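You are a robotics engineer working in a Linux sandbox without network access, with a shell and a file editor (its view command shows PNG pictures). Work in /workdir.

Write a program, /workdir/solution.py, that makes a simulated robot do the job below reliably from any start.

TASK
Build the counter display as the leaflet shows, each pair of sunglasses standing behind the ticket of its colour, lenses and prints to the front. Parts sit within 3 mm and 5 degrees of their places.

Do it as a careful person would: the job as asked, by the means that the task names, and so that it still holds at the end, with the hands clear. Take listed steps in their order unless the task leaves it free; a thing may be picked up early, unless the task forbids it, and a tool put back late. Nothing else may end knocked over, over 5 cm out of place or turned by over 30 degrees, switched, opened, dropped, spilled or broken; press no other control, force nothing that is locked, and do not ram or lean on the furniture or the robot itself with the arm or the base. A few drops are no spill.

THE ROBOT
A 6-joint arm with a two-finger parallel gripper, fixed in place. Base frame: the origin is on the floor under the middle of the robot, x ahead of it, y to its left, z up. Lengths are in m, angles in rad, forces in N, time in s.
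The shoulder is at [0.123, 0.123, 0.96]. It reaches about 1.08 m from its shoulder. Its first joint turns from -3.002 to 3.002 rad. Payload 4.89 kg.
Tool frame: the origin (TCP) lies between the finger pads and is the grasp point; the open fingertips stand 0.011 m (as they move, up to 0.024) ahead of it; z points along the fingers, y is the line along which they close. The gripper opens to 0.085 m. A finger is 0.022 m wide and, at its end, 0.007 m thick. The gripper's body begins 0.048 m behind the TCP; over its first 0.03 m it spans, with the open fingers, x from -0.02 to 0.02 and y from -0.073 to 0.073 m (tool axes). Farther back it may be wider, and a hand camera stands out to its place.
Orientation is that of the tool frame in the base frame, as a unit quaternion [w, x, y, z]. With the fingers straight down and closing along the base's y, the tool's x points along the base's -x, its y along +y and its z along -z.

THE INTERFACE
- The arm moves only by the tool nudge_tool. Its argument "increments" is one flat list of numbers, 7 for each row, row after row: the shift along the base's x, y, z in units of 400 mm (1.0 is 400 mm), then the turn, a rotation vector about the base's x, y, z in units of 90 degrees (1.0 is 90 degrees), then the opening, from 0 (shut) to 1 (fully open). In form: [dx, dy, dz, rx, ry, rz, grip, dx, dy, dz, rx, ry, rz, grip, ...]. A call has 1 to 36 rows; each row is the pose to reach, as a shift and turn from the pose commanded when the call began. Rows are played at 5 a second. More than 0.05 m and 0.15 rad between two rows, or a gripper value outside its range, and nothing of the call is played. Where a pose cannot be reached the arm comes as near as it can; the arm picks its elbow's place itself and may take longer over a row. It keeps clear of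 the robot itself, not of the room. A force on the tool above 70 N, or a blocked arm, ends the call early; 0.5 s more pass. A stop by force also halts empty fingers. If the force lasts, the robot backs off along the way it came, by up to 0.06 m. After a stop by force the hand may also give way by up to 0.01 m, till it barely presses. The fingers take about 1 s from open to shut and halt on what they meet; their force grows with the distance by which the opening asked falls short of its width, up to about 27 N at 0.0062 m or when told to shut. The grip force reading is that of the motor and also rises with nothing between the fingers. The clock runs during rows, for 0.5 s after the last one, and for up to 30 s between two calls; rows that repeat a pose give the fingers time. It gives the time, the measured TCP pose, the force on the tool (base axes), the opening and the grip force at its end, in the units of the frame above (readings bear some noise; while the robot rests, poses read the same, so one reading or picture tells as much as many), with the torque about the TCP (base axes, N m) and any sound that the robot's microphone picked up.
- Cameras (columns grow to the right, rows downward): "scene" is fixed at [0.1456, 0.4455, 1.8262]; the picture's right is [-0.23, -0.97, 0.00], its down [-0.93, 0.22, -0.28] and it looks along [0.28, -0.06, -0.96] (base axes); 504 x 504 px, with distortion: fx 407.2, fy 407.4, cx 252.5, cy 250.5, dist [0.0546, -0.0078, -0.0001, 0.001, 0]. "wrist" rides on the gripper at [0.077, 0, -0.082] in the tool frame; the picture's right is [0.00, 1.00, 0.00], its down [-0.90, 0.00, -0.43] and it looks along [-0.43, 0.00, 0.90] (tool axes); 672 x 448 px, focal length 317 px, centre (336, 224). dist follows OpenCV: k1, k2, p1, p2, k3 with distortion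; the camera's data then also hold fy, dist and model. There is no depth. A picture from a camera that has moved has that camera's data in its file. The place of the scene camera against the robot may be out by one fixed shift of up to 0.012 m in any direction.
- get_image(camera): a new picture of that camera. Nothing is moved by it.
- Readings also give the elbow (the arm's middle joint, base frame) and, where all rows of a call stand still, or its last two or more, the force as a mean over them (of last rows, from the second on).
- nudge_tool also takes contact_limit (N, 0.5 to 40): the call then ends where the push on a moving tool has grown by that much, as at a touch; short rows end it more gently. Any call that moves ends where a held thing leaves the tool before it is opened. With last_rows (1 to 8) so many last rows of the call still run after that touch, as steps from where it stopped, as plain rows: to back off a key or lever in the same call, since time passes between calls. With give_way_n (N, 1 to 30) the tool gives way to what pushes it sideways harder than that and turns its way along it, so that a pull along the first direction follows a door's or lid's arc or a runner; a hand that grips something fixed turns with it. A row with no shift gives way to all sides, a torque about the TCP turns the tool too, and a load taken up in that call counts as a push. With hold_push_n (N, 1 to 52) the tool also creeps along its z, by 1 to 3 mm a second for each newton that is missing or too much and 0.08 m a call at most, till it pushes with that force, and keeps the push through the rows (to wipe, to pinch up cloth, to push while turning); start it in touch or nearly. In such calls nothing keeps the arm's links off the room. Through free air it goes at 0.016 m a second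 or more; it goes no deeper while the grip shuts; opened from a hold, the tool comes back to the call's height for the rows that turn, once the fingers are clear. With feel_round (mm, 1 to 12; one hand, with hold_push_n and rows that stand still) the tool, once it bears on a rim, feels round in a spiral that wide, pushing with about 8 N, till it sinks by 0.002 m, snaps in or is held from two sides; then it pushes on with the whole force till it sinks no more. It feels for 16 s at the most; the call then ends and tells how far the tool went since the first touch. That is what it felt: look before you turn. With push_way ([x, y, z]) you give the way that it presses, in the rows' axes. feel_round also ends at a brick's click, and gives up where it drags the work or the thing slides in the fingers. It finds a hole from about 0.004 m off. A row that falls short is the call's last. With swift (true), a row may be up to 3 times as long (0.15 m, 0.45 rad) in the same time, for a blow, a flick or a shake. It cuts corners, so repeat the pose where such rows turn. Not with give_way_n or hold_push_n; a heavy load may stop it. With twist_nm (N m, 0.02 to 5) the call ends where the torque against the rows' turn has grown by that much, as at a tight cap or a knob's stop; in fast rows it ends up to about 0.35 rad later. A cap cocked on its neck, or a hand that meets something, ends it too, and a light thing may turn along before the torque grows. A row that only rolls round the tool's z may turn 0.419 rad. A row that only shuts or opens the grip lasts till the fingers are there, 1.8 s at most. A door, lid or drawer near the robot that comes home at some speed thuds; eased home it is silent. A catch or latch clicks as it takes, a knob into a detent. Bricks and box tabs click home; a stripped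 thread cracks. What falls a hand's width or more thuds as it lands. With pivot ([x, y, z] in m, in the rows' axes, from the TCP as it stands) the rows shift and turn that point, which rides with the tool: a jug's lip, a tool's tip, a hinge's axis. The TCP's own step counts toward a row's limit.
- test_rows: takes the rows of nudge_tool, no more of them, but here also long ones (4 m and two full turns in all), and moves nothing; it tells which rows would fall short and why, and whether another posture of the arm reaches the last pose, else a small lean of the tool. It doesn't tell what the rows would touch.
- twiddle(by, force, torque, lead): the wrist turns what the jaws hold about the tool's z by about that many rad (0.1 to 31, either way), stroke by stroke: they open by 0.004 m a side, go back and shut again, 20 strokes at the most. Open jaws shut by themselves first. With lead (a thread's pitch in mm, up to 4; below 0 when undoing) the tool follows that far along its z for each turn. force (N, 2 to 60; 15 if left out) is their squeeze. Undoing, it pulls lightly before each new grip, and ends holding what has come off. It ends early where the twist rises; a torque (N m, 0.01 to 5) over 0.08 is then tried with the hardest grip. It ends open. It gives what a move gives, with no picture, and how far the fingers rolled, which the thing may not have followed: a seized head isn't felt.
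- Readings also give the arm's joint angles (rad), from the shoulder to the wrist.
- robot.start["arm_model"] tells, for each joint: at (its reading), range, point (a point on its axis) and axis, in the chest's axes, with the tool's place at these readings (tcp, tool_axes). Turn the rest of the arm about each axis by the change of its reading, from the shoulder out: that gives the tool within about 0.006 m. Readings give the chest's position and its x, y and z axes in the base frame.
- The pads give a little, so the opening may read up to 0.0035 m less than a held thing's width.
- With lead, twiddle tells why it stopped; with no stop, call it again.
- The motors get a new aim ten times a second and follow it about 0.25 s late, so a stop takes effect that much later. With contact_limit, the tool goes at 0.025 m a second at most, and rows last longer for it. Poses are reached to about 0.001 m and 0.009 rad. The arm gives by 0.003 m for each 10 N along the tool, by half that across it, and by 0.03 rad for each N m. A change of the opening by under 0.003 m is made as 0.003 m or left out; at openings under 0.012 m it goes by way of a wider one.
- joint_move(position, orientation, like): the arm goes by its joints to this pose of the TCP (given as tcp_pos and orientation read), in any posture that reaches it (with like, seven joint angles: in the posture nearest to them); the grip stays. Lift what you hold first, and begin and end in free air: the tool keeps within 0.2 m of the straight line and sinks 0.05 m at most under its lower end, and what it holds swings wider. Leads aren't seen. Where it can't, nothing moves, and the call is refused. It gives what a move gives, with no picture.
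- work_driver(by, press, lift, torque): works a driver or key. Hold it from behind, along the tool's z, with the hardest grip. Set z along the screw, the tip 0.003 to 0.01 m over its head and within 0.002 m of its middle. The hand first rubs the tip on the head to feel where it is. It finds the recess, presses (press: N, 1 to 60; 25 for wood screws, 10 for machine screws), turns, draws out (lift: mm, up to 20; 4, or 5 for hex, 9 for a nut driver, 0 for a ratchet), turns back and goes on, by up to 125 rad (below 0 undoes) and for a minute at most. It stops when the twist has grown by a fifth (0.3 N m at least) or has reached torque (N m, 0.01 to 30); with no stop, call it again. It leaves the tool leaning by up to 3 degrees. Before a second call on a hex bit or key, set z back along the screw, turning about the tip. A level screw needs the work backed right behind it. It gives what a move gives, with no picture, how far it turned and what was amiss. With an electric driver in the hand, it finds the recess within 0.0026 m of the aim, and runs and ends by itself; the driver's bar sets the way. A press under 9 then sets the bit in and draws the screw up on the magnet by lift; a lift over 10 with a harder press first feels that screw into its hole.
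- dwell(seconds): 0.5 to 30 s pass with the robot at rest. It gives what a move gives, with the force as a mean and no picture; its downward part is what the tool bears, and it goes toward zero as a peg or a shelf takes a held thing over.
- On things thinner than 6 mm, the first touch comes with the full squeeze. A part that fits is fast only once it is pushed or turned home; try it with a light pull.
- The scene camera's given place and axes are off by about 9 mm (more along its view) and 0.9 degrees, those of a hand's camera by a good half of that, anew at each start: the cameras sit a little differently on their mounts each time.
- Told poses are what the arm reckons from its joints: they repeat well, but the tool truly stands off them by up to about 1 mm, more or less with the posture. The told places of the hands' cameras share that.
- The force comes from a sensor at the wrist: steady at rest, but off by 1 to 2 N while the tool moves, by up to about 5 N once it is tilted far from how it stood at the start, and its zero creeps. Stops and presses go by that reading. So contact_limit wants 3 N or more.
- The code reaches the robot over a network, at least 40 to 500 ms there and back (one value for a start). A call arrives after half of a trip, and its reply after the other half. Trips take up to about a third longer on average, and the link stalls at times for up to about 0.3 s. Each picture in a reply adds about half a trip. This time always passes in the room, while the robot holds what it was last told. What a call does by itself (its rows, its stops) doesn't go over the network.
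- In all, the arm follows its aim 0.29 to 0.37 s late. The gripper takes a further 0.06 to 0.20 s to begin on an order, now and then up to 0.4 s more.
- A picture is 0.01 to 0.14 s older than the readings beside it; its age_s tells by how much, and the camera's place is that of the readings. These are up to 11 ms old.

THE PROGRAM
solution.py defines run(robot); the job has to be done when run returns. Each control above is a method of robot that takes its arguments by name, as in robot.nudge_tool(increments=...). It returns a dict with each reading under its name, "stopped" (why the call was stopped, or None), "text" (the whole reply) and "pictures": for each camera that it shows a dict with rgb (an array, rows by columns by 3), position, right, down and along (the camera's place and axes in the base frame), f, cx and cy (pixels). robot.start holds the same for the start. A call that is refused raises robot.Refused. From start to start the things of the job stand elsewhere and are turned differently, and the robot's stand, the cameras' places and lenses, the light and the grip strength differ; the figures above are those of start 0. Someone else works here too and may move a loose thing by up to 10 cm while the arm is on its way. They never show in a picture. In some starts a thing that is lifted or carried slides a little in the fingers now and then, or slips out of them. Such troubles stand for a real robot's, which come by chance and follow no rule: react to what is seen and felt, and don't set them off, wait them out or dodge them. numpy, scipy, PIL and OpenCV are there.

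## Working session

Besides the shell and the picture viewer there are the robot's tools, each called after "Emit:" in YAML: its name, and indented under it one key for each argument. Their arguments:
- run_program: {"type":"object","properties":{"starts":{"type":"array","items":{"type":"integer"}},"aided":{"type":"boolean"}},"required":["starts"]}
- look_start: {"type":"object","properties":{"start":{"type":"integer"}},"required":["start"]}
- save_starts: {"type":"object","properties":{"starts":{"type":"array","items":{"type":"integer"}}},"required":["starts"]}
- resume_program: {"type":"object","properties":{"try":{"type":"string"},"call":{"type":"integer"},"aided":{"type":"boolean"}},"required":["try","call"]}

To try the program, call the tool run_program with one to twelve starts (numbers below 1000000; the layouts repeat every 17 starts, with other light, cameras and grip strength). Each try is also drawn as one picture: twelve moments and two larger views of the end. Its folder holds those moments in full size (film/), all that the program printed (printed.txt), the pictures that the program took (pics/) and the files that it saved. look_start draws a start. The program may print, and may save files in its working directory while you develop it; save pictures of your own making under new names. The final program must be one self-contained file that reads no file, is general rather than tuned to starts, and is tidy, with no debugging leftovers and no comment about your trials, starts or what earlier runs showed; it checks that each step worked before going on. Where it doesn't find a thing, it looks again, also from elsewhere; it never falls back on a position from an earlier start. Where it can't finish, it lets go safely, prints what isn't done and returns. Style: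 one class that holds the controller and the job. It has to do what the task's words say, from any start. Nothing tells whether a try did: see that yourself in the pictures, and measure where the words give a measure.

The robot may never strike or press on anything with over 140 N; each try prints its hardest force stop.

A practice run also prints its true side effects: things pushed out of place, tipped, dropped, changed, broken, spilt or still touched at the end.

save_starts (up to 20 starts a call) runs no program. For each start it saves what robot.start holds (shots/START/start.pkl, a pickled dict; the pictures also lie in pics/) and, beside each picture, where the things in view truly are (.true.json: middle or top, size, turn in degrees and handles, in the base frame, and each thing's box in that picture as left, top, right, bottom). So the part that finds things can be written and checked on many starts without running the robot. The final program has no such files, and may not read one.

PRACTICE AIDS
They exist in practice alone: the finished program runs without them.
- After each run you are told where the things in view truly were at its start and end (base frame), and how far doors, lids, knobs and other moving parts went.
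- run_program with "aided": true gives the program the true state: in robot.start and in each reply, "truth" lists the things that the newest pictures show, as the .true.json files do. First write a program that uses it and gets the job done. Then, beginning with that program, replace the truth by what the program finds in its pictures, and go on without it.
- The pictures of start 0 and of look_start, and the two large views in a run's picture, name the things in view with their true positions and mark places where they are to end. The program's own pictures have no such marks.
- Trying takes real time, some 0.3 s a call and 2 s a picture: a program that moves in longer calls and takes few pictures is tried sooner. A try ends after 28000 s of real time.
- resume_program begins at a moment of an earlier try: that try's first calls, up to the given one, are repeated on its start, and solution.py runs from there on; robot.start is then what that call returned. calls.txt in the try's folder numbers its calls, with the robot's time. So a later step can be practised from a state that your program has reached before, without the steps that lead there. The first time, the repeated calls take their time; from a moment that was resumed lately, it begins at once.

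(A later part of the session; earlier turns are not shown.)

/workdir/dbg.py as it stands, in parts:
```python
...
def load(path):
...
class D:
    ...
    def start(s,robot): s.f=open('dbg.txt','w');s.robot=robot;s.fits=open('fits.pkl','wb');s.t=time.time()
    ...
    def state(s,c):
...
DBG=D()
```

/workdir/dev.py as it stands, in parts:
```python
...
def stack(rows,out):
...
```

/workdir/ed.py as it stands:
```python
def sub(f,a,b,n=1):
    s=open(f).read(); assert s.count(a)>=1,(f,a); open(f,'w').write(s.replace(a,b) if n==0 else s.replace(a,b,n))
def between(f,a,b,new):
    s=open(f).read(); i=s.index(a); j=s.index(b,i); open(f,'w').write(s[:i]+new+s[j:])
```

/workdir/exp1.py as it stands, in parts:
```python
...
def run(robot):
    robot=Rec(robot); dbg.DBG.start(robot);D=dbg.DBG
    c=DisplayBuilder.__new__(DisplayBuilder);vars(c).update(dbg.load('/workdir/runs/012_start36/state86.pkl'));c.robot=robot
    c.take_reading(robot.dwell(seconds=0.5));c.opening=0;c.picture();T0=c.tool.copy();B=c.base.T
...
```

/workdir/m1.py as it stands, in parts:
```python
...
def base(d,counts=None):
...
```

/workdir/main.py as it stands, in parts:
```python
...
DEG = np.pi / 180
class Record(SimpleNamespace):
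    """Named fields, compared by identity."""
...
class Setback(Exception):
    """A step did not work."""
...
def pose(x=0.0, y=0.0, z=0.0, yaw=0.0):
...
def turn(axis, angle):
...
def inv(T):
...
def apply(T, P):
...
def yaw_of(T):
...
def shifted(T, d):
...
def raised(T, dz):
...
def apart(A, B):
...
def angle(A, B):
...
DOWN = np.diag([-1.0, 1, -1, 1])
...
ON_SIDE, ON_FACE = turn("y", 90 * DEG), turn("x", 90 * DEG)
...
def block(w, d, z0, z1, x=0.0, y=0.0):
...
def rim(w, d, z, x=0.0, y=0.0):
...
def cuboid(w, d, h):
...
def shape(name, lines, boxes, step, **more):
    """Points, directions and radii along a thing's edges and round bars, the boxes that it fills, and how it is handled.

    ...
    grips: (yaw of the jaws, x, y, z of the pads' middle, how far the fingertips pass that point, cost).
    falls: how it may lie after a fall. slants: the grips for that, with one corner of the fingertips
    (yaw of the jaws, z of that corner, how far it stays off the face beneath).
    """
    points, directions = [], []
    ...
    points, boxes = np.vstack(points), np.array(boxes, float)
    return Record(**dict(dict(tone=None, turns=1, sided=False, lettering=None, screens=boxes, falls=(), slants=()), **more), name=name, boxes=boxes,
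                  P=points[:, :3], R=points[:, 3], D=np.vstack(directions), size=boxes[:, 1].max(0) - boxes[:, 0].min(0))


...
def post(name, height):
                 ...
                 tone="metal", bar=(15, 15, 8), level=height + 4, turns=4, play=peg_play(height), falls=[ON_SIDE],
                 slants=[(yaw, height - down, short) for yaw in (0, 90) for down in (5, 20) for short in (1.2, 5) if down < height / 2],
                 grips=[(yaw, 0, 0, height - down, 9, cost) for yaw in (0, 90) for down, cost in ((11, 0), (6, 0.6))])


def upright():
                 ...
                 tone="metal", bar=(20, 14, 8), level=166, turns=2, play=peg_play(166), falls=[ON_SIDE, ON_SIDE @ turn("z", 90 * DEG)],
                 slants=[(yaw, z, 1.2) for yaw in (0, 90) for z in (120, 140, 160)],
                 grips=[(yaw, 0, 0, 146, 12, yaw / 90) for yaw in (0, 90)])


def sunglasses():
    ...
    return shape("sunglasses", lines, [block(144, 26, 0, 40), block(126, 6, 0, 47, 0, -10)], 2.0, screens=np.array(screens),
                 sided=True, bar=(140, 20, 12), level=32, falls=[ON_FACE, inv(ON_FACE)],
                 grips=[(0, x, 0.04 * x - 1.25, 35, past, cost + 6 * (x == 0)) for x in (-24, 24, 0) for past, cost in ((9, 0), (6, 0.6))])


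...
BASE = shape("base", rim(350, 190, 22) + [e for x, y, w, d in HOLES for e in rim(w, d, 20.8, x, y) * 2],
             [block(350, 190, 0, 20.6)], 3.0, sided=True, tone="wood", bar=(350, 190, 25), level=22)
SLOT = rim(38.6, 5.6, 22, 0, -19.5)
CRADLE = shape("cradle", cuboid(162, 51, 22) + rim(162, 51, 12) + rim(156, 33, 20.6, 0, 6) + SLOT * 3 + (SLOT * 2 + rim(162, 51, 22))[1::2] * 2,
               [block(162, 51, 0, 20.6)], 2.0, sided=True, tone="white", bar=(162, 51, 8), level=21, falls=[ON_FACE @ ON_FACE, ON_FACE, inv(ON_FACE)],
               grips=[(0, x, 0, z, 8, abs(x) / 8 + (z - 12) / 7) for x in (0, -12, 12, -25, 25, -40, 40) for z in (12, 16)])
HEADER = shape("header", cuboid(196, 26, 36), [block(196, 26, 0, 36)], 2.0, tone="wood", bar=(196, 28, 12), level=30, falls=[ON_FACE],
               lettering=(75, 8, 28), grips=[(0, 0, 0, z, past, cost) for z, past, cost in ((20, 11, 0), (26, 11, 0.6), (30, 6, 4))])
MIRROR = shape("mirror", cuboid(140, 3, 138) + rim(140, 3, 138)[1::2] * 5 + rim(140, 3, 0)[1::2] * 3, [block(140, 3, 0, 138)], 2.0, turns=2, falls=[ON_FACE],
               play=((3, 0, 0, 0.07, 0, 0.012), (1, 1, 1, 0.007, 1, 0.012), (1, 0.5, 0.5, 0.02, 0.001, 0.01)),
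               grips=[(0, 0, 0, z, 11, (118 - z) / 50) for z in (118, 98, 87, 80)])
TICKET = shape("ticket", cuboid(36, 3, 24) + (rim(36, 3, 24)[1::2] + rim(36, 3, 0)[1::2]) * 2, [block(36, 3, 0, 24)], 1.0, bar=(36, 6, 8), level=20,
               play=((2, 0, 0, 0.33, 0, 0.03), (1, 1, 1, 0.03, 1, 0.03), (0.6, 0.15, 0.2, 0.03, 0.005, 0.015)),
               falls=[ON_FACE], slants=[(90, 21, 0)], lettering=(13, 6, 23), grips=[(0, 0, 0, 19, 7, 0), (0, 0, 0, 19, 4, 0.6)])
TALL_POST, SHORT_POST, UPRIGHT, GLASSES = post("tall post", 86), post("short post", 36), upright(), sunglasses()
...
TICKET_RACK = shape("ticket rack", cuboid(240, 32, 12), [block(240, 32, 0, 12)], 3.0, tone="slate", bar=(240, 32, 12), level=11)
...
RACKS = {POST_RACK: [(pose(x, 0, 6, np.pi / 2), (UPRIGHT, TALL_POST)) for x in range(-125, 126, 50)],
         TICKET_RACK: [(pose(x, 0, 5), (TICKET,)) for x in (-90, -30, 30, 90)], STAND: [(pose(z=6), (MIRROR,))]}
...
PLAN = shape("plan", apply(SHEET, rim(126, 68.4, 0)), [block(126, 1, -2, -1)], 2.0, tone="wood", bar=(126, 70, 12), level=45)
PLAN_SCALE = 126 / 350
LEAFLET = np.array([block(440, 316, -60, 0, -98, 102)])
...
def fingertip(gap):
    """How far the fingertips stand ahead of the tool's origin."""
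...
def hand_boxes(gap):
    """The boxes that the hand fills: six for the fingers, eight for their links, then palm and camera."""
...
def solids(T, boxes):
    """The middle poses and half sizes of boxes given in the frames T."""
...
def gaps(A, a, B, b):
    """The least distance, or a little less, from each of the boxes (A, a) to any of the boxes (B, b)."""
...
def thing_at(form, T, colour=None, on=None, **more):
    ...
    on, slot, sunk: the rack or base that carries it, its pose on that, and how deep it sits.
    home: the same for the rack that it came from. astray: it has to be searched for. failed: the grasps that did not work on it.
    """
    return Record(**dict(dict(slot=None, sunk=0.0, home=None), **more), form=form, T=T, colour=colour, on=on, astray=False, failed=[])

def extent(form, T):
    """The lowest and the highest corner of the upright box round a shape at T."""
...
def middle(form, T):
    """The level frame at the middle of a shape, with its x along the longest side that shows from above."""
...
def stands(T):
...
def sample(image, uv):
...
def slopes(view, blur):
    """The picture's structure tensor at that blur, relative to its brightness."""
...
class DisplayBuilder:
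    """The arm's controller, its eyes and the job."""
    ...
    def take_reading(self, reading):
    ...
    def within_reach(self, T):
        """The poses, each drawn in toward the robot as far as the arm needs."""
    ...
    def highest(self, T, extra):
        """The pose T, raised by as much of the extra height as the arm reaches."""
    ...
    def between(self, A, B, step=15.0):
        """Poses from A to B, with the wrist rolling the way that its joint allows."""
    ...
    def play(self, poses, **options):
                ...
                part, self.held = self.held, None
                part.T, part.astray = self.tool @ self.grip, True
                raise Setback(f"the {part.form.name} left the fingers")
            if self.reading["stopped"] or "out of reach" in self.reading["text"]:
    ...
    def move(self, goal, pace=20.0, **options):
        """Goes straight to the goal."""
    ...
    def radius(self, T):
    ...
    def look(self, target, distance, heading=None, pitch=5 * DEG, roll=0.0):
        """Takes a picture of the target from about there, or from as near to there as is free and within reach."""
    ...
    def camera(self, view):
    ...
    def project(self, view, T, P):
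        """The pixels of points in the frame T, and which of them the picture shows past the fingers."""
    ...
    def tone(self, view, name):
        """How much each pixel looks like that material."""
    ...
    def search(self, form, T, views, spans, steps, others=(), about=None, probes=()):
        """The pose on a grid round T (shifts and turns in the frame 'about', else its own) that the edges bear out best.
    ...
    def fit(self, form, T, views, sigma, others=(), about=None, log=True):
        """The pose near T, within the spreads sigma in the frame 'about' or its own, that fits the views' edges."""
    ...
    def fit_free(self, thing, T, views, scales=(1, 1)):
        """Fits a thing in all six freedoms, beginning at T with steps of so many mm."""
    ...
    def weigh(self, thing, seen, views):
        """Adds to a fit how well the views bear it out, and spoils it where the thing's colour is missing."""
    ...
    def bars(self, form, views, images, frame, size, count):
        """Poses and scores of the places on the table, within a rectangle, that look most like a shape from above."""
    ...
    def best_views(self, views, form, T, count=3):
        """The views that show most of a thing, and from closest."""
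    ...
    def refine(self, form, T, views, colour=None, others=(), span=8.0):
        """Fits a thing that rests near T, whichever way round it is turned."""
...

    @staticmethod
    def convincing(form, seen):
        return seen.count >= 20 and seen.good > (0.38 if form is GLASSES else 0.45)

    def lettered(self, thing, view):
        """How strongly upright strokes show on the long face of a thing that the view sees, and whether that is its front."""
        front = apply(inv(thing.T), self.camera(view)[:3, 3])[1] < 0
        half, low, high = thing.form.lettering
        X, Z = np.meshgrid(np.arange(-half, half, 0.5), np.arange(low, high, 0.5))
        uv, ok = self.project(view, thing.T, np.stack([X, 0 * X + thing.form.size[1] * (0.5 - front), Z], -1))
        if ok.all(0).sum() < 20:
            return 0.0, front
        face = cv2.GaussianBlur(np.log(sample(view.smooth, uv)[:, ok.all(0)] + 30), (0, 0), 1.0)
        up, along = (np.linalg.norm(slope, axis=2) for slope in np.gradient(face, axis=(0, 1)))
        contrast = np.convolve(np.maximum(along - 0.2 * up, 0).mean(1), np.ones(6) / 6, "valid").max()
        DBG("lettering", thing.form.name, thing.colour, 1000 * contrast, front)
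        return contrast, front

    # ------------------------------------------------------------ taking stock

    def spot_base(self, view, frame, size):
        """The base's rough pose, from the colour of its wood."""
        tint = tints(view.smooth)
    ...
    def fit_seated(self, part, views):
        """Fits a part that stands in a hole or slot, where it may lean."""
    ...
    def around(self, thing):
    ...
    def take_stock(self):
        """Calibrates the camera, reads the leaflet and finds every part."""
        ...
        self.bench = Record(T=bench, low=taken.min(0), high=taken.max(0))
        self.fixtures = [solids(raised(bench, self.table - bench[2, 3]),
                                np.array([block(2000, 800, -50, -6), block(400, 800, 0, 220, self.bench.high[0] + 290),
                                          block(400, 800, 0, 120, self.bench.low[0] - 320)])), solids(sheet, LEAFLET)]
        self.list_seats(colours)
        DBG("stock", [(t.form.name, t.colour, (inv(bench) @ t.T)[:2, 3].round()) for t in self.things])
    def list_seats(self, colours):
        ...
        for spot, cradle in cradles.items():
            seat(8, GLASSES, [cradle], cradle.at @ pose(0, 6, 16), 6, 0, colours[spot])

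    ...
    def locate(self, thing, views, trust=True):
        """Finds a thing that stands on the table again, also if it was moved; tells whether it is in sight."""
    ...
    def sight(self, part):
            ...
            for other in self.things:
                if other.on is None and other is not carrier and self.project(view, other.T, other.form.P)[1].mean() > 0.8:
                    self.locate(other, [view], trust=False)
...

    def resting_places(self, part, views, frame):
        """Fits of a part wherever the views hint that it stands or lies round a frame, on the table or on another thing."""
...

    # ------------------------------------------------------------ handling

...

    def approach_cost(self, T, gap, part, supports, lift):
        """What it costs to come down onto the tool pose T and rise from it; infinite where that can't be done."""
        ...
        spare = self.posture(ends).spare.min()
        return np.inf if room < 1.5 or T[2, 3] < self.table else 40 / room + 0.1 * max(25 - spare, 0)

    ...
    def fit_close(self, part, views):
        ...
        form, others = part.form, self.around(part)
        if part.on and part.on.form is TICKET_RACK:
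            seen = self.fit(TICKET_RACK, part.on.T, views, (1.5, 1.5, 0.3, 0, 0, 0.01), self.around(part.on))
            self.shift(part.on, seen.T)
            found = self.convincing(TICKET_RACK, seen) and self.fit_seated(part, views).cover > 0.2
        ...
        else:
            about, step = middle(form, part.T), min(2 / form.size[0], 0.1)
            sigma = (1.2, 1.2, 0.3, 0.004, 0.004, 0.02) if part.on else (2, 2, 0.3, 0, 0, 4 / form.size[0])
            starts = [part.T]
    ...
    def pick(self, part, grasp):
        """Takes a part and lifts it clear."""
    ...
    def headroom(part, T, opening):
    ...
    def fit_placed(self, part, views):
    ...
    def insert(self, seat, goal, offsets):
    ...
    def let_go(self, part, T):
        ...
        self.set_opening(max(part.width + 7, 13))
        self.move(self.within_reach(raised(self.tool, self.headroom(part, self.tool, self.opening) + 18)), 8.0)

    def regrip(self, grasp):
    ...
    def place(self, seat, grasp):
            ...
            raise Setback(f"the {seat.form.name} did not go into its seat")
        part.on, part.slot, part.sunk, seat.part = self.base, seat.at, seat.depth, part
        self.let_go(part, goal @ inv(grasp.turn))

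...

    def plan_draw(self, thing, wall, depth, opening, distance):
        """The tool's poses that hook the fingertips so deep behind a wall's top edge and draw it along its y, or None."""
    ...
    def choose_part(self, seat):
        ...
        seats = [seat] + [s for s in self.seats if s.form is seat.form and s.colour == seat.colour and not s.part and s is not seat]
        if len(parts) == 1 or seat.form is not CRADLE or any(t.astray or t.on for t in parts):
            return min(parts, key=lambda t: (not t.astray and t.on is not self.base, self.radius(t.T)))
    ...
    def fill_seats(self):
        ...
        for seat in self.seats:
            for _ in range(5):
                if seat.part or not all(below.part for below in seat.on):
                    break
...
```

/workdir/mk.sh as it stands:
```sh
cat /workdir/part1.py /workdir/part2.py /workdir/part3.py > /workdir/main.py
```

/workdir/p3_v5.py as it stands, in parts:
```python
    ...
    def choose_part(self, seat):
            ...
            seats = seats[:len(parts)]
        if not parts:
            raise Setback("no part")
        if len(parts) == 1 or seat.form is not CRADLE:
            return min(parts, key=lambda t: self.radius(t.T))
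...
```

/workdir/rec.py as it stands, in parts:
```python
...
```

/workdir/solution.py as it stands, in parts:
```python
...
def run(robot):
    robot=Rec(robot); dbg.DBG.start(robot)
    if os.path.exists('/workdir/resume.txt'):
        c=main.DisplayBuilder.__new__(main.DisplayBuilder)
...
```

View /workdir/v/a.png

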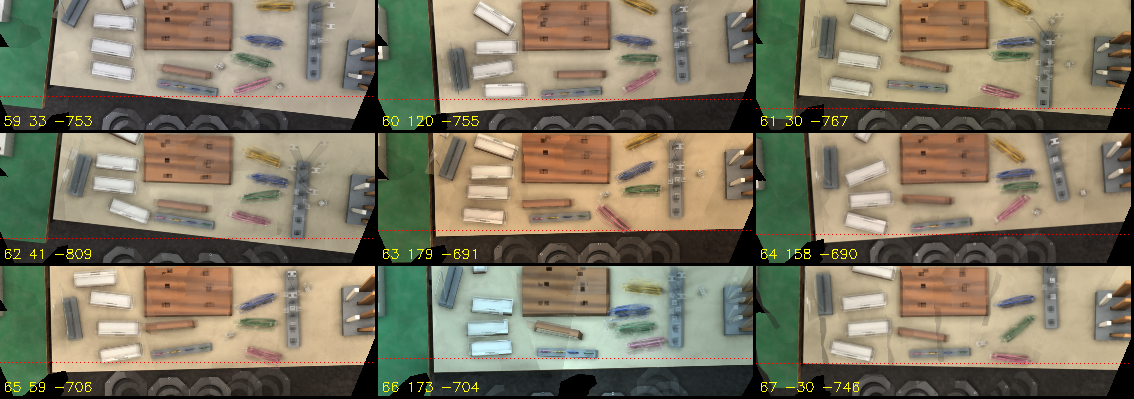

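```bash
cd /workdir && cat > e7.py <<'E'
from ed import *
sub('part1.py','''    falls: how it may lie after a fall. slants: the grips for that, with one corner of the fingertips
    (yaw of the jaws, z of that corner, how far it stays off the face beneath).
''','''    falls: the turns by which it may lie after a fall.
''')
sub('part1.py',', falls=(), slants=())',', falls=())')
sub('part1.py','''                 slants=[(yaw, height - down, short) for yaw in (0, 90) for down in (5, 20) for short in (1.2, 5) if down < height / 2],
''','')
sub('part1.py','''                 slants=[(yaw, z, 1.2) for yaw in (0, 90) for z in (120, 140, 160)],
''','')
sub('part1.py','''falls=[ON_FACE], slants=[(90, 21, 0)], lettering''','''falls=[ON_FACE, ON_SIDE], lettering''')
sub('part1.py','level=32, falls=[ON_FACE, inv(ON_FACE)],','level=32, falls=[ON_FACE],')
sub('part1.py','falls=[ON_FACE @ ON_FACE, ON_FACE, inv(ON_FACE)],','falls=[ON_FACE @ ON_FACE, ON_FACE, inv(ON_FACE), ON_SIDE, inv(ON_SIDE)],')
sub('part1.py','level=30, falls=[ON_FACE],','level=30, falls=[ON_FACE, ON_FACE @ ON_FACE, ON_SIDE],')
sub('part1.py','''HEADER = shape("header", cuboid(196, 26, 36), [block(196, 26, 0, 36)], 2.0,''','''HEADER = shape("header", cuboid(196, 26, 36) + (rim(22, 16, 0, -75) + rim(22, 16, 0, 75)) * 3, [block(196, 26, 0, 36)], 2.0,
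              ''')
sub('part1.py','''+ (SLOT * 2 + rim(162, 51, 22))[1::2] * 2,
''','''+ (SLOT * 2 + rim(162, 51, 22))[1::2] * 2
               + rim(12, 12, 0, 0, 6) * 4,
''')
sub('part1.py','''PLAN_SCALE =''','''EDGE = shape("table's edge", [((-200, 0, 0), (200, 0, 0))], [block(2000, 900, -50, -6, 0, 450)], 3.0)
PLAN_SCALE =''')
sub('part1.py','''    home: the same for the rack that it came from. astray''','''    home: the same for the rack that it came from. origin: where it was last picked up.
    astray''')
sub('part1.py','''colour=colour, on=on, astray=False''','''origin=T, colour=colour, on=on, astray=False''')
sub('part2.py','''                part.T, part.astray = self.tool @ self.grip, True
''','''                behind = part.origin[:3, 3] - (self.tool @ self.grip)[:3, 3]
                part.T, part.astray = shifted(self.tool @ self.grip, behind * 70 / max(np.linalg.norm(behind), 140)), True
''')
between('part2.py','    def lettered','XXXX','') if 0 else None
s=open('part2.py').read();s=s[:s.index('    def lettered')]+'''    def lettered(self, thing, view):
        """How strongly upright strokes show on the long face of a thing that the view sees, at what height, and whether that is its front."""
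        front = apply(inv(thing.T), self.camera(view)[:3, 3])[1] < 0
        half, low, high = thing.form.lettering
        X, Z = np.meshgrid(np.arange(-half, half, 0.5), np.arange(max(low, thing.sunk - 1), high, 0.5))
        uv, ok = self.project(view, thing.T, np.stack([X, 0 * X + thing.form.size[1] * (0.5 - front), Z], -1))
        if ok.all(0).sum() < 20:
            return Record(contrast=0.0, height=high, front=front)
        face = cv2.GaussianBlur(np.log(sample(view.smooth, uv)[:, ok.all(0)] + 30), (0, 0), 1.0)
        up, along = (np.linalg.norm(slope, axis=2) for slope in np.gradient(face, axis=(0, 1)))
        rows = np.convolve(np.maximum(along - 0.2 * up, 0).mean(1), np.ones(6) / 6, "valid")
        DBG("lettering", thing.form.name, thing.colour, 1000 * rows.max(), Z[rows.argmax() + 3, 0], front)
        return Record(contrast=rows.max(), height=Z[rows.argmax() + 3, 0], front=front)
'''
open('part2.py','w').write(s)
sub('part1.py','lettering=(13, 6, 23)','lettering=(13, 2, 23)')
between('part3.py','    def resting_places','    # ------------------------------------------------------------ handling','''    def slot_places(self, part, seat, views):
        """Fits of a part in or over its seat and its rack's slot, where they are near."""
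        spot, fits = part.T, []
        for on, at, depth in [(self.base, seat.at, seat.depth)] + [part.home] * bool(part.home):
            if np.linalg.norm((on.T @ at - spot)[:2, 3]) < 120:
                self.locate(on, views)
                part.T, part.on, part.slot = on.T @ at, on, at
                seated = self.fit_placed(part, views) if on is self.base else self.fit_seated(part, views)
                seated.worth += 0.08
                loose = [self.fit_free(part, raised(seated.T, h), views) for h in np.arange(0, depth + 1, 4) if part.form is not MIRROR]
                fits += [Record(**vars(seen), place=(on, at, depth)) for seen in [seated] + loose]
        part.T, part.on = spot, None
        return fits

    def resting_places(self, part, views):
        """Fits of a part wherever the views hint that it stands, lies or leans, on the table or on another thing."""
        form, others, hints = part.form, [t for t in self.things if t is not part], []
        floors = {0: None, **{t: round(extent(t.form, t.T)[1, 2] + 1.4 * (t.form not in RACKS) - self.table)
                              for t in others if t.form in (BASE, CRADLE, *RACKS) and apart(t.T, part.T) < 400}}
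        del floors[0]
        boxes = [np.concatenate(p) for p in zip(*(solids(t.T, t.form.boxes) for t in others), *self.fixtures)]
        smooth = [1 / (1 + np.sqrt(slopes(view, 1.0)[..., ::2].sum(2)) / 0.04) for view in views]
        for R, height in itertools.product([np.eye(4), *form.falls], {0, *floors.values()}):
            low, high = extent(form, R)
            length, width, top = high - low
            looks = [(smooth, (length - 5, width - 5, 5), top)] * (form.tone != "metal" and not part.colour)
            if part.colour or form.tone:
                toned = [self.tone(view, part.colour or form.tone) for view in views]
                looks.append((toned, form.bar, form.level) if stands(R) else (toned, (length, width, 10), 0.7 * top))
            for images, bar, level in looks:
                for T, score in self.bars(Record(bar=bar, level=level + height), views, images, part.T, (440, 440), 6):
                    T = T @ pose(*-(low + high)[:2] / 2, height - low[2]) @ R
                    borne = height == 0 or gaps(*solids(raised(T, -4), form.boxes), *boxes).min() < 0
                    if score > 0.1 and borne and gaps(*solids(T, form.boxes), *boxes).min() > -10:
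                        hints.append((score, T))
        fits = sorted((self.weigh(part, self.refine(form, T, views, part.colour, others), views)
                       for _, T in sorted(hints, key=lambda hint: -hint[0])[:20]), key=lambda seen: -seen.worth)
        leaning = [self.fit_free(part, seen.T, views, (3, 2, 1, 1)) for seen in fits[:3] if seen.count]
        for seen in fits:
            seen.worth += 0.05
        return [Record(**vars(seen), place=(None, None, 0)) for seen in fits + leaning
                if gaps(*solids(seen.T, form.boxes), *boxes).min() > -7 and extent(form, seen.T)[0, 2] > self.table - 4
                and self.shows_its_material(part, seen.T, views)]

    def shows_its_material(self, part, T, views):
        """Whether a cradle shows white on top unless it is upside down; other parts look alike from all sides."""
        if part.form is not CRADLE or abs(T[2, 2]) < 0.7:
            return True
        face = [(x, y, 11 + 11 * np.sign(T[2, 2])) for x in range(-70, 71, 10) for y in (-10, 0, 10)]
        white = max(sample(self.tone(view, "white"), self.project(view, T, face)[0]).mean() for view in views)
        return (white > 0.3) == stands(T)

    def recover(self, part, seat):
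        """Searches for a part that has slipped or sits askew, from where it was last known to be over the whole table.

        A find counts only when views aimed at it bear it out.
        """
        form, slot_top = part.form, (self.base.T @ seat.at)[:3, 3]
        spots = [middle(form, T)[:3, 3] for T in (part.T, part.origin)]
        spots += [apply(self.bench.T, (x, y, 0)) for x in (0, -330, 330) for y in (-180, 30)]
        for spot in spots:
            spot[2] = (slot_top[2] if np.linalg.norm((slot_top - spot)[:2]) < 120 else self.table) + form.size[2] / 2
        self.move(self.highest(self.tool, 25))
        visited = []
        while spots and len(visited) < 14:
            spot = spots.pop(0)
            if any(np.linalg.norm(spot - other) < 45 for other in visited):
                continue
            visited.append(spot)
            part.T = pose(*spot[:2], self.table, yaw_of(self.bench.T))
            views = [self.look(spot, distance, None, pitch * DEG, roll * DEG)
                     for distance, pitch, roll in ((320, 5, 0), (230, 15, 25), (230, 15, -25))]
            fits = self.slot_places(part, seat, views)
            if not any(seen.good > 0.75 and seen.worth > 0.5 for seen in fits):
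                fits += self.resting_places(part, views)
            fits = sorted((seen for seen in fits if self.convincing(form, seen)), key=lambda seen: -seen.worth)
            DBG("NOTE recover", *[(seen.good, seen.worth, seen.count, seen.place[0] and seen.place[0].form.name, middle(form, seen.T)[:3, 3] - spot, seen.T[2, :3].round(1)) for seen in fits[:3]])
            for seen in fits[:1]:
                if np.linalg.norm(middle(form, seen.T)[:3, 3] - spot) > 50:
                    spots.insert(0, middle(form, seen.T)[:3, 3])
                elif seen.worth > 0.4 and (seen.good > 0.55 or form is GLASSES):
                    part.T, (part.on, part.slot, part.sunk) = seen.T, seen.place
                    part.astray = not part.on and not (seen.T[2, 2] > 0.999 and seen.T[2, 3] < self.table + 3)
                    return
        self.things.remove(part)
        raise Setback(f"the {form.name} was not found again")

    def read_front(self, part):
        """Turns a part's own frame so that its print is on the front, and the right way up."""
        frame = middle(part.form, part.T)
        heading = yaw_of(frame) + np.sign(frame[:2, 1] @ (frame[:2, 3] - self.arm.root[:2])) * np.pi / 2
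        faces = (self.lettered(part, self.look(frame[:3, 3], 190, heading - np.pi / 2, 0.0, roll * DEG)) for roll in (38, -38))
        face = next(faces)
        if face.contrast < 0.03:
            other = next(faces)
            if face.contrast < max(other.contrast * (other.front != face.front), 0.014):
                face = Record(front=not face.front, height=other.height if other.contrast > 0.014 else part.form.size[2])
        flip = pose(yaw=0 if face.front else np.pi)
        if part.form is TICKET and face.height < 11 and not part.on:
            flip = flip @ pose(z=24) @ turn("y", np.pi)
        part.T = part.T @ flip
        if part.on:
            part.slot = part.slot @ flip

''')
sub('part3.py','''        floors = {0: None, **{t: round(extent(t.form, t.T)[1, 2] + 1.4 * (t.form not in RACKS) - self.table)
                              for t in others if t.form in (BASE, CRADLE, *RACKS) and apart(t.T, part.T) < 400}}
        del floors[0]
''','''        floors = {0} | {2 * round((apply(t.T, t.form.P)[:, 2].max() - self.table) / 2)
                        for t in others if t.form in (BASE, CRADLE, *RACKS) and apart(t.T, part.T) < 400}
''')
sub('part3.py','{0, *floors.values()})','floors)')
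sub('part3.py','''if other.on is None and other is not carrier and self.project''','''if not (other.on or other.astray or other is carrier) and self.project''')
sub('part3.py','''    def approach_cost(''','''    @staticmethod
    def slant_grasps(form):
        """The same for a fallen part: across one of its edges, or for sunglasses by the temples from behind."""
        if form is GLASSES:
            return [(abs(x) / 4 + abs(tilt) / 8, pose(x, 3, 33.5) @ inv(ON_FACE) @ pose(yaw=flip * DEG) @ turn("y", tilt * DEG) @ DOWN
                     @ pose(z=7 - fingertip(6)), 6.0) for x in (0, -8, 8) for tilt in (0, -16, 16) for flip in (0, 180)]
        found, (low, high) = [], form.boxes[0]
        for i, j in itertools.permutations(range(3), 2):
            k, half = 3 - i - j, (high - low) / 2
            for si, sj, tilt, deep in itertools.product((1, -1), (1, -1), (34 * DEG, 42 * DEG), (9, 18, 40)):
                u, v, depths = si * np.eye(3)[i], sj * np.eye(3)[j], (0.1, 1.5, 5)
                z = -u * np.cos(tilt) - v * np.sin(tilt)
                for short, flip in itertools.product(depths[half[[i, j]].min() > 2:][:2], (1, -1)):
                    G, y = np.eye(4), flip * np.eye(3)[k]
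                    G[:3, :3] = np.c_[np.cross(y, z), y, z]
                    G[:3, 3] = ((low + high) / 2 + u * max(half[i] - deep, short + 11 * np.sin(tilt) - half[i])
                                + v * max(half[j] - deep, short + 11 * np.cos(tilt) - half[j]) - z * fingertip(2 * half[k]))
                    if half[k] < 30 and gaps(*solids(G, hand_boxes(2 * half[k])[6:]), *solids(np.eye(4), form.boxes)).min() > 0.5:
                        found.append((short / 2 + (deep != 18), G, 2 * half[k]))
        return found

    def approach_cost(''')
sub('part3.py','''        return np.inf if room < 1.5 or T[2, 3] < self.table else''','''        tips = apply(T, [(x, y, fingertip(gap)) for x in (-11, 11) for y in (-gap / 2, gap / 2)])
        return np.inf if room < 1.5 or tips[:, 2].min() < self.table - 0.5 else''')
sub('part3.py','''        self.move(self.within_reach(raised(self.tool, self.headroom(part, self.tool, self.opening) + 18)), 8.0)
''','''        if abs(self.tool[2, 1]) > 0.7:
            self.move(self.tool @ pose(z=-45), 4.0)
        self.move(self.within_reach(raised(self.tool, self.headroom(part, self.tool, self.opening) + 18)), 8.0)
''')
sub('part3.py','''    def plan_draw(''','''    def spots_at_edge(self):
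        """Poses in which sunglasses stand with their backs to the table's front edge, so that a level hand can hold them."""
        guess = pose(*apply(self.bench.T, (-250, self.bench.low[1] - 20, 0))[:2], self.table, yaw_of(self.bench.T))
        view = self.look(apply(guess, (0, 40, 0)), 330, self.heading)
        seen = self.fit(EDGE, self.search(EDGE, guess, [view], (0, 90, 0, 0, 0, 0.2), (3, 3, 1, 1, 1, 0.015))[0], [view], (0, 3, 0, 0, 0, 0.02))
        DBG("edge", seen.good, seen.count, (inv(guess) @ seen.T)[:3, 3], np.degrees(yaw_of(inv(guess) @ seen.T)))
        if seen.good < 0.6:
            raise Setback("the table's front edge was not found")
        self.fixtures[0] = solids(seen.T, EDGE.boxes)
        spots = [seen.T @ pose(x, 24, 0, np.pi) for x in range(-150, 701, 50)]
        return [T for T in spots if self.radius(T @ pose(y=260)) > 280]

    def stand_up(self, part):
        """Gives a fallen part a quarter turn and stands it on the table: upright, or on its end where it needs two turns."""
        form, plans = part.form, []
        if form is GLASSES:
            spots, yaws = self.spots_at_edge(), [0]
        else:
            grid = itertools.product(*(np.arange(a + 40, b, 40) for a, b in zip(self.bench.low, self.bench.high)))
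            spots, yaws = [pose(*apply(self.bench.T, (x, y, 0))[:2], self.table) for x, y in grid], np.arange(8) * np.pi / 4
        boxes = [np.concatenate(p) for p in zip(*(solids(t.T, t.form.boxes) for t in self.things if t is not part), *self.fixtures[1:])]
        reach = form.size[0] / 2
        room = gaps(*solids(np.array(spots), np.array([block(2 * reach, form.size[1] if form is GLASSES else 2 * reach, 0, 200)])), *boxes)[:, 0]
        spots = sorted((T for T, r in zip(spots, room) if r > 10), key=lambda T: apart(T, part.T) + 3 * max(self.radius(T) - 720, 0)
                       + 8 * max(60 - room[[T is U for U in spots].index(True)], 0))[:6]
        holds = [(cost + toll + 4 * sum(np.allclose(G, other) for other in part.failed)
                  + self.approach_cost(part.T @ G, width + slack, part, [], 30), G, width, width + slack)
                 for cost, G, width in self.slant_grasps(form) if (part.T @ G)[2, 2] < -0.5 and abs((part.T @ G)[2, 1]) < 0.45
                 for slack, toll in ((18, 0), (9, 2))]
        for R in (np.eye(4), ON_SIDE, inv(ON_SIDE)):
            low, high = extent(form, R)
            usable = [hold for hold in holds if np.isfinite(hold[0]) and (form is GLASSES or (R @ hold[1])[2, 2] < -0.5)]
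            for cost, G, width, opening in sorted(usable, key=lambda hold: hold[0])[:8]:
                for (rank, spot), yaw in itertools.product(enumerate(spots), yaws):
                    goal = spot @ pose(yaw=yaw) @ pose(*-(low + high)[:2] / 2, -low[2]) @ R
                    plans.append((cost + rank / 2 + angle(goal @ G, part.T @ G) + self.approach_cost(goal @ G, width + 7, part, [], 30),
                                  goal, Record(G=G, width=width, opening=opening, lift=30, cost=cost)))
            cost, goal, grasp = min(plans, key=lambda plan: plan[0], default=(np.inf, None, None))
            if np.isfinite(cost):
                break
        else:
            raise Setback(f"no way was found to stand the {form.name} up")
        DBG("NOTE stand up", cost, goal[2, :3], (inv(self.bench.T) @ goal)[:2, 3], grasp.G[:3, 2:].T)
        part.origin, part.on = part.T, None
        self.pick(part, grasp)
        self.lower_onto(goal)
        self.let_go(part, goal)
        part.astray, part.sunk = True, 0

    def plan_draw(''')
sub('part3.py','''        self.fixtures = [solids(raised(bench, self.table - bench[2, 3]),
                                np.array([block(2000, 800, -50, -6), block(400, 800, 0, 220, self.bench.high[0] + 290),
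                                          block(400, 800, 0, 120, self.bench.low[0] - 320)])), solids(sheet, LEAFLET)]
''','''        top = raised(bench, self.table - bench[2, 3])
        beside = np.array([block(400, 800, 0, 220, self.bench.high[0] + 290), block(400, 800, 0, 120, self.bench.low[0] - 320)])
        self.fixtures = [solids(top @ pose(y=-400), EDGE.boxes), solids(top, beside), solids(sheet, LEAFLET)]
''')
sub('part3.py','''        if part.on and part.on.form is TICKET_RACK:
            part.T = part.on.T @ part.slot
        grasp =''','''        if not stands(part.T):
            return self.stand_up(part)
        if part.on and part.on.form is TICKET_RACK:
            part.T = part.on.T @ part.slot
        grasp =''')
sub('part3.py','''        if len(parts) == 1 or seat.form''','''        if not parts:
            raise Setback(f"the {seat.form.name} is lost")
        if len(parts) == 1 or seat.form''')
sub('part3.py','''            for _ in range(5):
                if seat.part''','''            for _ in range(8):
                if seat.part''')
sub('part3.py','''seat(8, GLASSES, [cradle], cradle''','''seat(8, GLASSES, [cradle], cradle''')
sub('part3.py','''        part.on, part.slot, part.sunk, seat.part = self.base, seat.at, seat.depth, part
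''','''        part.on, part.slot, part.sunk, part.astray, seat.part = self.base, seat.at, seat.depth, False, part
''')
sub('part3.py','''about, step = middle(form, part.T), min(2 / form.size[0], 0.1)
            sigma = (1.2, 1.2, 0.3, 0.004, 0.004, 0.02) if part.on else (2, 2, 0.3, 0, 0, 4 / form.size[0])''','''about = middle(form, part.T)
            length = 2 * extent(form, inv(about) @ part.T)[1, 0]
            step = min(2 / length, 0.1)
            sigma = (1.2, 1.2, 0.3, 0.004, 0.004, 0.02) if part.on else (2, 2, 0.3, 0, 0, 4 / length)''')
E
python3 e7.py && sh mk.sh && python3 - <<'E'
from main import *
import time
for f in (TALL_POST,SHORT_POST,UPRIGHT,TICKET,HEADER,CRADLE,GLASSES):
    t=time.time();g=DisplayBuilder.slant_grasps(f);print(f.name,len(g),round(time.time()-t,2))
print(g[0][1].round(1))
E
cat > t19.py <<'E'
from q1 import *
import time,re
d='runs/'+sys.argv[1];ims=[]
for n in map(int,sys.argv[2:]):
    c=restore(d+'/state%d.pkl'%n);part=[t for t in c.things if t.astray][0]
    ns=[n+3,n+5,n+7];_,V,F,L=load(d,set(ns));views=[V[k] for k in ns]
    spot=middle(part.form,part.T);back=middle(part.form,part.origin)[:3,3]-spot[:3,3]
    part.T=pose(*(spot[:3,3]+back*min(.5,70/np.linalg.norm(back[:2])))[:2],740);t0=time.time()
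    seat=[s for s in c.seats if s.form is part.form and s.colour==part.colour][0]
    fits=c.slot_places(part,seat,views)+c.resting_places(part,views);t1=time.time()
    fits=sorted([s for s in fits if c.convincing(part.form,s)],key=lambda s:-s.worth)
    f=lambda s:'%.2f/%.2f n%d z%.0f up%s%s'%(s.good,s.worth,s.count,middle(part.form,s.T)[2,3]-740,s.T[2,:3].round(1),'S' if s.place[0] else '')
    print(n,part.form.name,len(fits),'%.0fs'%(t1-t0),' | '.join(map(f,fits[:3])))
    if fits:
        its=[(part.form,s.T,c.around(part)) for s in fits[:1]];v=c.best_views(views,part.form,fits[0].T)[-1]
        im=overlay(c,v,its,2,20);ims.append(cv2.resize(im,None,fx=min(260/im.shape[1],260/im.shape[0]),fy=min(260/im.shape[1],260/im.shape[0]),interpolation=cv2.INTER_AREA))
stack([ims[i:i+6] for i in range(0,len(ims),6)],'v/a.png')
E
python3 t19.py 023_start66 13 32 51 70 89 108 131 150 169 188 207 226 245 264 283
```

```text
13 sunglasses 6 14s 0.56/0.51 n2010 z35 up[-0.  1. -0.] | 0.52/0.50 n2010 z34 up[-0.  1. -0.] | 0.57/0.46 n2025 z37 up[0. 1. 0.]
32 ticket 4 4s 0.93/0.53 n544 z12 up[ 0. -0.  1.] | 0.97/0.49 n580 z12 up[ 0. -0.  1.] | 0.46/0.34 n521 z18 up[-1. -0.  0.]
51 sunglasses 1 12s 0.38/0.33 n1848 z43 up[-0. -0.  1.]
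70 tall post 2 2s 0.74/0.51 n996 z47 up[ 0. -0.  1.] | 0.73/0.46 n996 z47 up[ 0. -0.  1.]
89 ticket 4 5s 0.91/0.56 n630 z1 up[-0.  1.  0.] | 0.91/0.51 n630 z1 up[-0.  1.  0.] | 0.47/0.34 n324 z18 up[-1.  0. -0.]
108 upright 2 3s 0.76/0.52 n993 z21 up[-1.  -0.   0.2] | 0.46/0.49 n876 z29 up[-1. -0. -0.]
131 sunglasses 0 5s 
150 ticket 6 4s 0.88/0.66 n378 z16 up[-0. -0.  1.]S | 0.87/0.58 n393 z17 up[-0. -0.  1.]S | 0.87/0.58 n396 z17 up[0. 0. 1.]
169 cradle 0 6s 
188 sunglasses 4 11s 0.59/0.46 n1927 z35 up[-0.  1. -0.] | 0.49/0.42 n1886 z32 up[-0.  1. -0.] | 0.58/0.41 n1921 z36 up[0. 1. 0.]
207 ticket 3 5s 0.82/0.62 n642 z1 up[-0.  1.  0.] | 0.83/0.58 n678 z1 up[-0.  1.  0.] | 0.52/0.33 n624 z34 up[-0. -0.  1.]
226 tall post 2 2s 0.77/0.60 n755 z8 up[-1.  0.  0.] | 0.74/0.55 n756 z8 up[-1.  -0.1 -0. ]
245 upright 2 3s 0.77/0.53 n1003 z83 up[-0.  0.  1.] | 0.77/0.48 n1003 z83 up[-0.  0.  1.]
264 header 2 4s 0.66/0.62 n1546 z13 up[0. 1. 0.] | 0.76/0.61 n1557 z16 up[-0.  1.  0.]
283 cradle 1 5s 0.84/0.67 n2498 z45 up[ 0.2 -0.   1. ]Traceback (most recent call last):
  File "<stdin>", line 4, in <module>
  File "/workdir/main.py", line 1232, in slant_grasps
    for short, flip in itertools.product(depths[half[[i, j]].min() > 2:][:2], (1, -1)):
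                                         ~~~~~~^^^^^^^^^^^^^^^^^^^^^^^^^
TypeError: slice indices must be integers or None or have an __index__ method
```

```bash
cd /workdir && cat > e8.py <<'E'
from ed import *
sub('part3.py','''(9, 18, 40)):
                u, v, depths = si * np.eye(3)[i], sj * np.eye(3)[j], (0.1, 1.5, 5)''','''(9, 18, 40)):
                u, v = si * np.eye(3)[i], sj * np.eye(3)[j]''')
sub('part3.py','''depths[half[[i, j]].min() > 2:][:2]''','''(0.1, 1.5) if form is TICKET else (1.5, 5)''')
sub('part3.py','''(solids(t.T, t.form.boxes) for t in others), *self.fixtures)]
        smooth''','''(solids(t.T, t.form.boxes) for t in others if t.form is not GLASSES), *self.fixtures)]
        smooth''')
sub('part3.py','part.T, (440, 440), 6)','part.T, (440, 440), 12)')
E
python3 e8.py && sh mk.sh && python3 - <<'E'
from main import *
import time
for f in (TALL_POST,SHORT_POST,UPRIGHT,TICKET,HEADER,CRADLE,GLASSES):
    t=time.time();g=DisplayBuilder.slant_grasps(f);print(f.name,len(g),round(time.time()-t,2))
print(g[0][1].round(1))
E
python3 t19.py 023_start66 131 169 108 264
```

```text
tall post 384 0.06
short post 576 0.08
upright 384 0.06
ticket 576 0.08
header 384 0.06
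cradle 384 0.06
sunglasses 18 0.0
[[-1.   0.   0.   0. ]
 [ 0.   0.  -1.  20.4]
 [ 0.  -1.  -0.  33.5]
 [ 0.   0.   0.   1. ]]
131 sunglasses 6 11s 0.57/0.44 n1528 z13 up[-0.  1.  0.] | 0.55/0.44 n1531 z13 up[-0.  1.  0.] | 0.55/0.44 n1525 z13 up[-0.  1.  0.]
169 cradle 0 6s 
108 upright 2 3s 0.76/0.52 n993 z21 up[-1.  -0.   0.2] | 0.46/0.49 n876 z29 up[-1. -0. -0.]
264 header 2 4s 0.66/0.62 n1546 z13 up[0. 1. 0.] | 0.76/0.61 n1557 z16 up[-0.  1.  0.]/workdir/main.py:235: RuntimeWarning: invalid value encountered in sqrt
  return np.sqrt(57.5 ** 2 - (gap / 2 - 5.5) ** 2) - 33
```

```bash
cd /workdir && cat > e9.py <<'E'
from ed import *
between('part3.py','''        found, (low, high) = [], form.boxes[0]''','''    def approach_cost(''','''        found, centre, half = [], form.boxes[0].mean(0), (form.boxes[0, 1] - form.boxes[0, 0]) / 2
        for (i, j, k), si, sj, flip, tilt, deep, short in itertools.product(
                itertools.permutations(range(3)), (1, -1), (1, -1), (1, -1), (34 * DEG, 42 * DEG), (9, 18, 40),
                (0.1, 1.5) if form is TICKET else (1.5, 5)):
            if half[k] < 30:
                u, v, y = np.eye(3)[[i, j, k]] * np.c_[[si, sj, flip]]
                z, G = -u * np.cos(tilt) - v * np.sin(tilt), np.eye(4)
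                tip = (centre + u * max(half[i] - deep, short + 11 * np.sin(tilt) - half[i])
                       + v * max(half[j] - deep, short + 11 * np.cos(tilt) - half[j]))
                G[:3] = np.c_[np.cross(y, z), y, z, tip - z * fingertip(2 * half[k])]
                if gaps(*solids(G, hand_boxes(2 * half[k])[6:]), *solids(np.eye(4), form.boxes)).min() > 0.5:
                    found.append((short / 2 + (deep != 18), G, 2 * half[k]))
        return found

''')
E
python3 e9.py && sh mk.sh && cat > t21.py <<'E'
from q1 import *
d='runs/023_start66';n=169
c=restore(d+'/state%d.pkl'%n);part=[t for t in c.things if t.astray][0]
ns=[n+3,n+5,n+7];_,V,F,L=load(d,set(ns));views=[V[k] for k in ns]
spot=middle(part.form,part.T);print(spot[:3,3],part.origin[:3,3]);part.T=pose(*spot[:2,3],740)
smooth = [1 / (1 + np.sqrt(slopes(view, 1.0)[..., ::2].sum(2)) / 0.04) for view in views]
for T,s in c.bars(Record(bar=(157,46,5),level=22),views,smooth,part.T,(440,440),8): print(T[:2,3],np.degrees(yaw_of(T)).round(),round(s,2))
T=pose(253,786,762,-52*DEG)@turn('x',np.pi);s=c.weigh(part,c.refine(CRADLE,T,views,None,c.around(part)),views);print(s.good,s.worth,s.T[:3,3])
E
python3 t21.py
```

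```text
[265.33 717.44 830.46] [203.51 783.88 739.42]
[405.33 913.44] 0.0 0.44
[ 65.33 861.44] 88.0 0.41
[121.33 517.44] 0.0 0.34
[129.33 737.44] 134.0 0.32
[313.33 517.44] 0.0 0.29
[253.33 785.44] 128.0 0.28
[137.33 553.44] 128.0 0.27
[ 81.33 677.44] 134.0 0.27
0.7907124681933843 0.6501747603631682 [253.46 786.45 761.72]
```

```bash
cd /workdir && cat > e10.py <<'E'
from ed import *
sub('part3.py','''smooth = [1 / (1 + np.sqrt(slopes(view, 1.0)[..., ::2].sum(2)) / 0.04) for view in views]''','''smooth = [1 / (1 + np.sqrt(slopes(view, 1.0)[..., ::2].sum(2)) / 0.04) - 1 for view in views]''')
sub('part3.py','key=lambda hint: -hint[0])[:20])','key=lambda hint: -hint[0])[:30])')
E
python3 e10.py && sh mk.sh && python3 t19.py 023_start66 169 264 283; ls runs/022_start64/state14*.pkl runs/022_start64/state31*.pkl runs/022_start62/state61*.pkl runs/022_start65/state14*.pkl runs/022_start61/state27*
```

```text
169 cradle 0 8s 
264 header 2 5s 0.66/0.62 n1546 z13 up[0. 1. 0.] | 0.76/0.61 n1557 z16 up[-0.  1.  0.]
283 cradle 1 7s 0.84/0.67 n2498 z45 up[ 0.2 -0.   1. ]
runs/022_start61/state276.pkl
runs/022_start62/state619.pkl
runs/022_start64/state144.pkl
runs/022_start64/state314.pkl
runs/022_start65/state140.pkl
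runs/022_start65/state147.pkl
```

```bash
cd /workdir && cat >> t21.py <<'E'
print(c.shows_its_material(part,s.T,views),[sample(c.tone(v,'white'),c.project(v,s.T,[(x, y, 0) for x in range(-70, 71, 10) for y in (-10, 0, 10)])[0]).mean() for v in views])
for t in c.things:
    g=gaps(*solids(s.T,CRADLE.boxes),*solids(t.T,t.form.boxes)).min()
    if g<10: print(t.form.name,g)
print([gaps(*solids(s.T,CRADLE.boxes),*f).min() for f in c.fixtures],extent(CRADLE,s.T))
back=middle(part.form,part.origin)[:3,3]-spot[:3,3];part.T=pose(*(spot[:3,3]+back*min(.5,70/np.linalg.norm(back[:2])))[:2],740)
r=c.refine
def rr(form,T,*a):
    s=r(form,T,*a);print(T[:3,3],T[2,:3].round(1),round(s.good,2));return s
c.refine=rr;c.resting_places(part,views)
E
python3 t21.py | tail -n +11 | head -24
```

```text
True [np.float32(0.0), np.float32(0.0), np.float32(0.0)]
base 4.65847
cradle -19.464386
[np.float32(7.375355), np.float32(139.52235)] [[183.27 707.03 741.02]
 [323.64 865.85 761.81]]
[130.42 734.66 772.25] [ 0.  0. -1.] 0.3
[134.42 734.66 751.65] [0. 0. 1.] 0.41
[134.42 734.66 782.25] [ 0.  0. -1.] 0.23
[134.42 734.66 784.25] [ 0.  0. -1.] 0.37
[138.42 730.66 761.65] [0. 0. 1.] 0.35
[138.42 730.66 763.65] [0. 0. 1.] 0.33
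[ 82.42 674.66 772.25] [ 0.  0. -1.] 0.33
[ 86.42 674.66 751.65] [0. 0. 1.] 0.48
[ 90.42 674.66 782.25] [ 0.  0. -1.] 0.33
[ 90.42 674.66 784.25] [ 0.  0. -1.] 0.33
[ 94.42 674.66 761.65] [0. 0. 1.] 0.43
[ 94.42 678.66 763.65] [0. 0. 1.] 0.4
[135.14 689.38 844.65] [-1.  0.  0.] 0.28
[149.7  703.94 844.65] [1. 0. 0.] 0.24
[ 95.78 674.78 777.15] [0. 1. 0.] 0.26
[109.06 690.54 777.15] [ 0. -1.  0.] 0.28
[135.14 689.38 842.65] [-1.  0.  0.] 0.26
[149.7  703.94 842.65] [1. 0. 0.] 0.25
[ 97.06 665.86 787.15] [0. 1. 0.] 0.22
```

```bash
cd /workdir && python3 - <<'E'
from q1 import *
for p in ('runs/022_start66/state47.pkl','runs/023_start66/state150.pkl','runs/023_start66/state169.pkl'):
    c=restore(p);print([(t.T[:3,3].round(),t.astray) for t in c.things if t.form is CRADLE])
E
grep "moved?" runs/023_start66/dbg.txt | head -20
```

```text
[(array([204., 784., 740.]), False), (array([129., 738., 740.]), False), (array([ 82., 674., 740.]), False), (array([322., 974., 740.]), False)]
[(array([204., 784., 740.]), False), (array([129., 738., 740.]), False), (array([ 82., 674., 740.]), False), (array([322., 974., 740.]), False)]
[(array([265., 717., 820.]), True), (array([129., 738., 740.]), False), (array([ 82., 674., 740.]), False), (array([322., 974., 740.]), False)]
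#117 moved? short post None 0.14 158 ()
#119 moved? short post None 0.16 158 (144.3)
```

```bash
cd /workdir && cat > e11.py <<'E'
from ed import *
between('part3.py','''            for images, bar, level in looks:''','''        leaning =''','''            for images, bar, level in looks:
                poses = [T @ pose(*-(low + high)[:2] / 2, height - low[2]) @ R for T, score in
                         self.bars(Record(bar=bar, level=level + height), views, images, part.T, (440, 440), 12) if score > 0.1]
                hints += [T for T in poses if gaps(*solids(T, form.boxes), *boxes).min() > -10 and
                          (height == 0 or gaps(*solids(raised(T, -4), form.boxes), *boxes).min() < 0)][:2 if height else 4]
        fits = sorted((self.weigh(part, self.refine(form, T, views, part.colour, others), views) for T in hints), key=lambda seen: -seen.worth)
''')
E
python3 e11.py && sh mk.sh && python3 t19.py 023_start66 13 169 226 264 283; echo runs/022_start64/state144.pkl > resume.txt
```

```text
13 sunglasses 5 10s 0.56/0.51 n2010 z35 up[-0.  1. -0.] | 0.52/0.50 n2010 z34 up[-0.  1. -0.] | 0.57/0.46 n2025 z37 up[0. 1. 0.]
169 cradle 2 19s 0.79/0.70 n1571 z11 up[ 0.  0. -1.] | 0.78/0.65 n1572 z11 up[ 0.  0. -1.]
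226 tall post 2 2s 0.77/0.60 n755 z8 up[-1.  0.  0.] | 0.74/0.55 n756 z8 up[-1.  -0.1 -0. ]
264 header 4 7s 0.66/0.62 n1546 z13 up[0. 1. 0.] | 0.66/0.62 n1546 z13 up[0. 1. 0.] | 0.76/0.61 n1557 z16 up[-0.  1.  0.]
283 cradle 3 13s 0.84/0.67 n2498 z45 up[0.2 0.  1. ] | 0.84/0.67 n2498 z45 up[ 0.2 -0.   1. ] | 0.53/0.54 n2476 z32 up[0. 0. 1.]
```

```bash
cd /workdir && cat > wrapper.py <<'E'
import sys,os; sys.path.insert(0,'/workdir')
import main,dbg,stage
from main import *
from rec import Rec
def run(robot):
    robot=Rec(robot); dbg.DBG.start(robot)
    job=eval(open('/workdir/resume.txt').read()) if os.path.exists('/workdir/resume.txt') else {}
    if 'state' in job:
        c=main.DisplayBuilder.__new__(main.DisplayBuilder)
        vars(c).update(dbg.load('/workdir/runs/'+job['state']+'.pkl'));c.robot=robot
        for t in c.things: vars(t).setdefault('origin',t.T)
        if len(c.fixtures)==2:
            (A,a),leaf=c.fixtures;c.fixtures=[(A[:1],a[:1]),(A[1:],a[1:]),leaf]
        c.take_reading(robot.dwell(seconds=0.5))
    else: c=main.DisplayBuilder(robot)
    if 'drop' in job: stage.install(c,robot,job['drop'],job.get('seed',0)+int(abs(c.arm.root[2]*1000+c.tool[0,3]*100))%1000)
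    if 'seats' in job:
        if not c.seats: c.take_stock();DBG.state(c)
        for i in job['seats']:
            seat=c.seats[i]
            for _ in range(8):
                if seat.part: break
                try: c.fill(seat)
                except Setback as s:
                    DBG('SETBACK',s)
                    if c.held: c.put_away()
        DBG.state(c)
    else: c.build()
E
cp wrapper.py solution.py; cat > stage.py <<'E'
# practice only: lets chosen parts fall on their way, to test the recovery
import numpy as np,main,dbg
TRAVEL=main.DisplayBuilder.travel
def install(c,robot,want,seed=0):
    rng=np.random.default_rng(seed);raw=robot.nudge_tool;st=dict(armed=False,done=set())
    def nudge(increments,**k):
        if not st['armed']: return raw(increments=increments,**k)
        st['armed']=False
        rows=np.reshape(increments,(-1,7)).copy();n=int(rng.integers(2,max(3,min(len(rows)-1,12))))
        rows=rows[:n+3];rows[n:,6]=(c.held.width+10)/85
        raw(increments=rows.ravel().tolist())
        r=dict(raw(increments=[0.0]*21));r['stopped']='stopped in row %d: the held thing left the tool (staged)'%n
        return r
    def trav(self,goal,opening=None):
        p=c.held
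        if p and id(p) not in st['done']:
            st['done'].add(id(p));st['armed']=want(p,rng)
        return TRAVEL(self,goal,opening)
    robot.nudge_tool=nudge;main.DisplayBuilder.travel=trav
E
echo "dict(state='022_start64/state144',seats=[4,5])" > resume.txt
```

```text
(no output)
```

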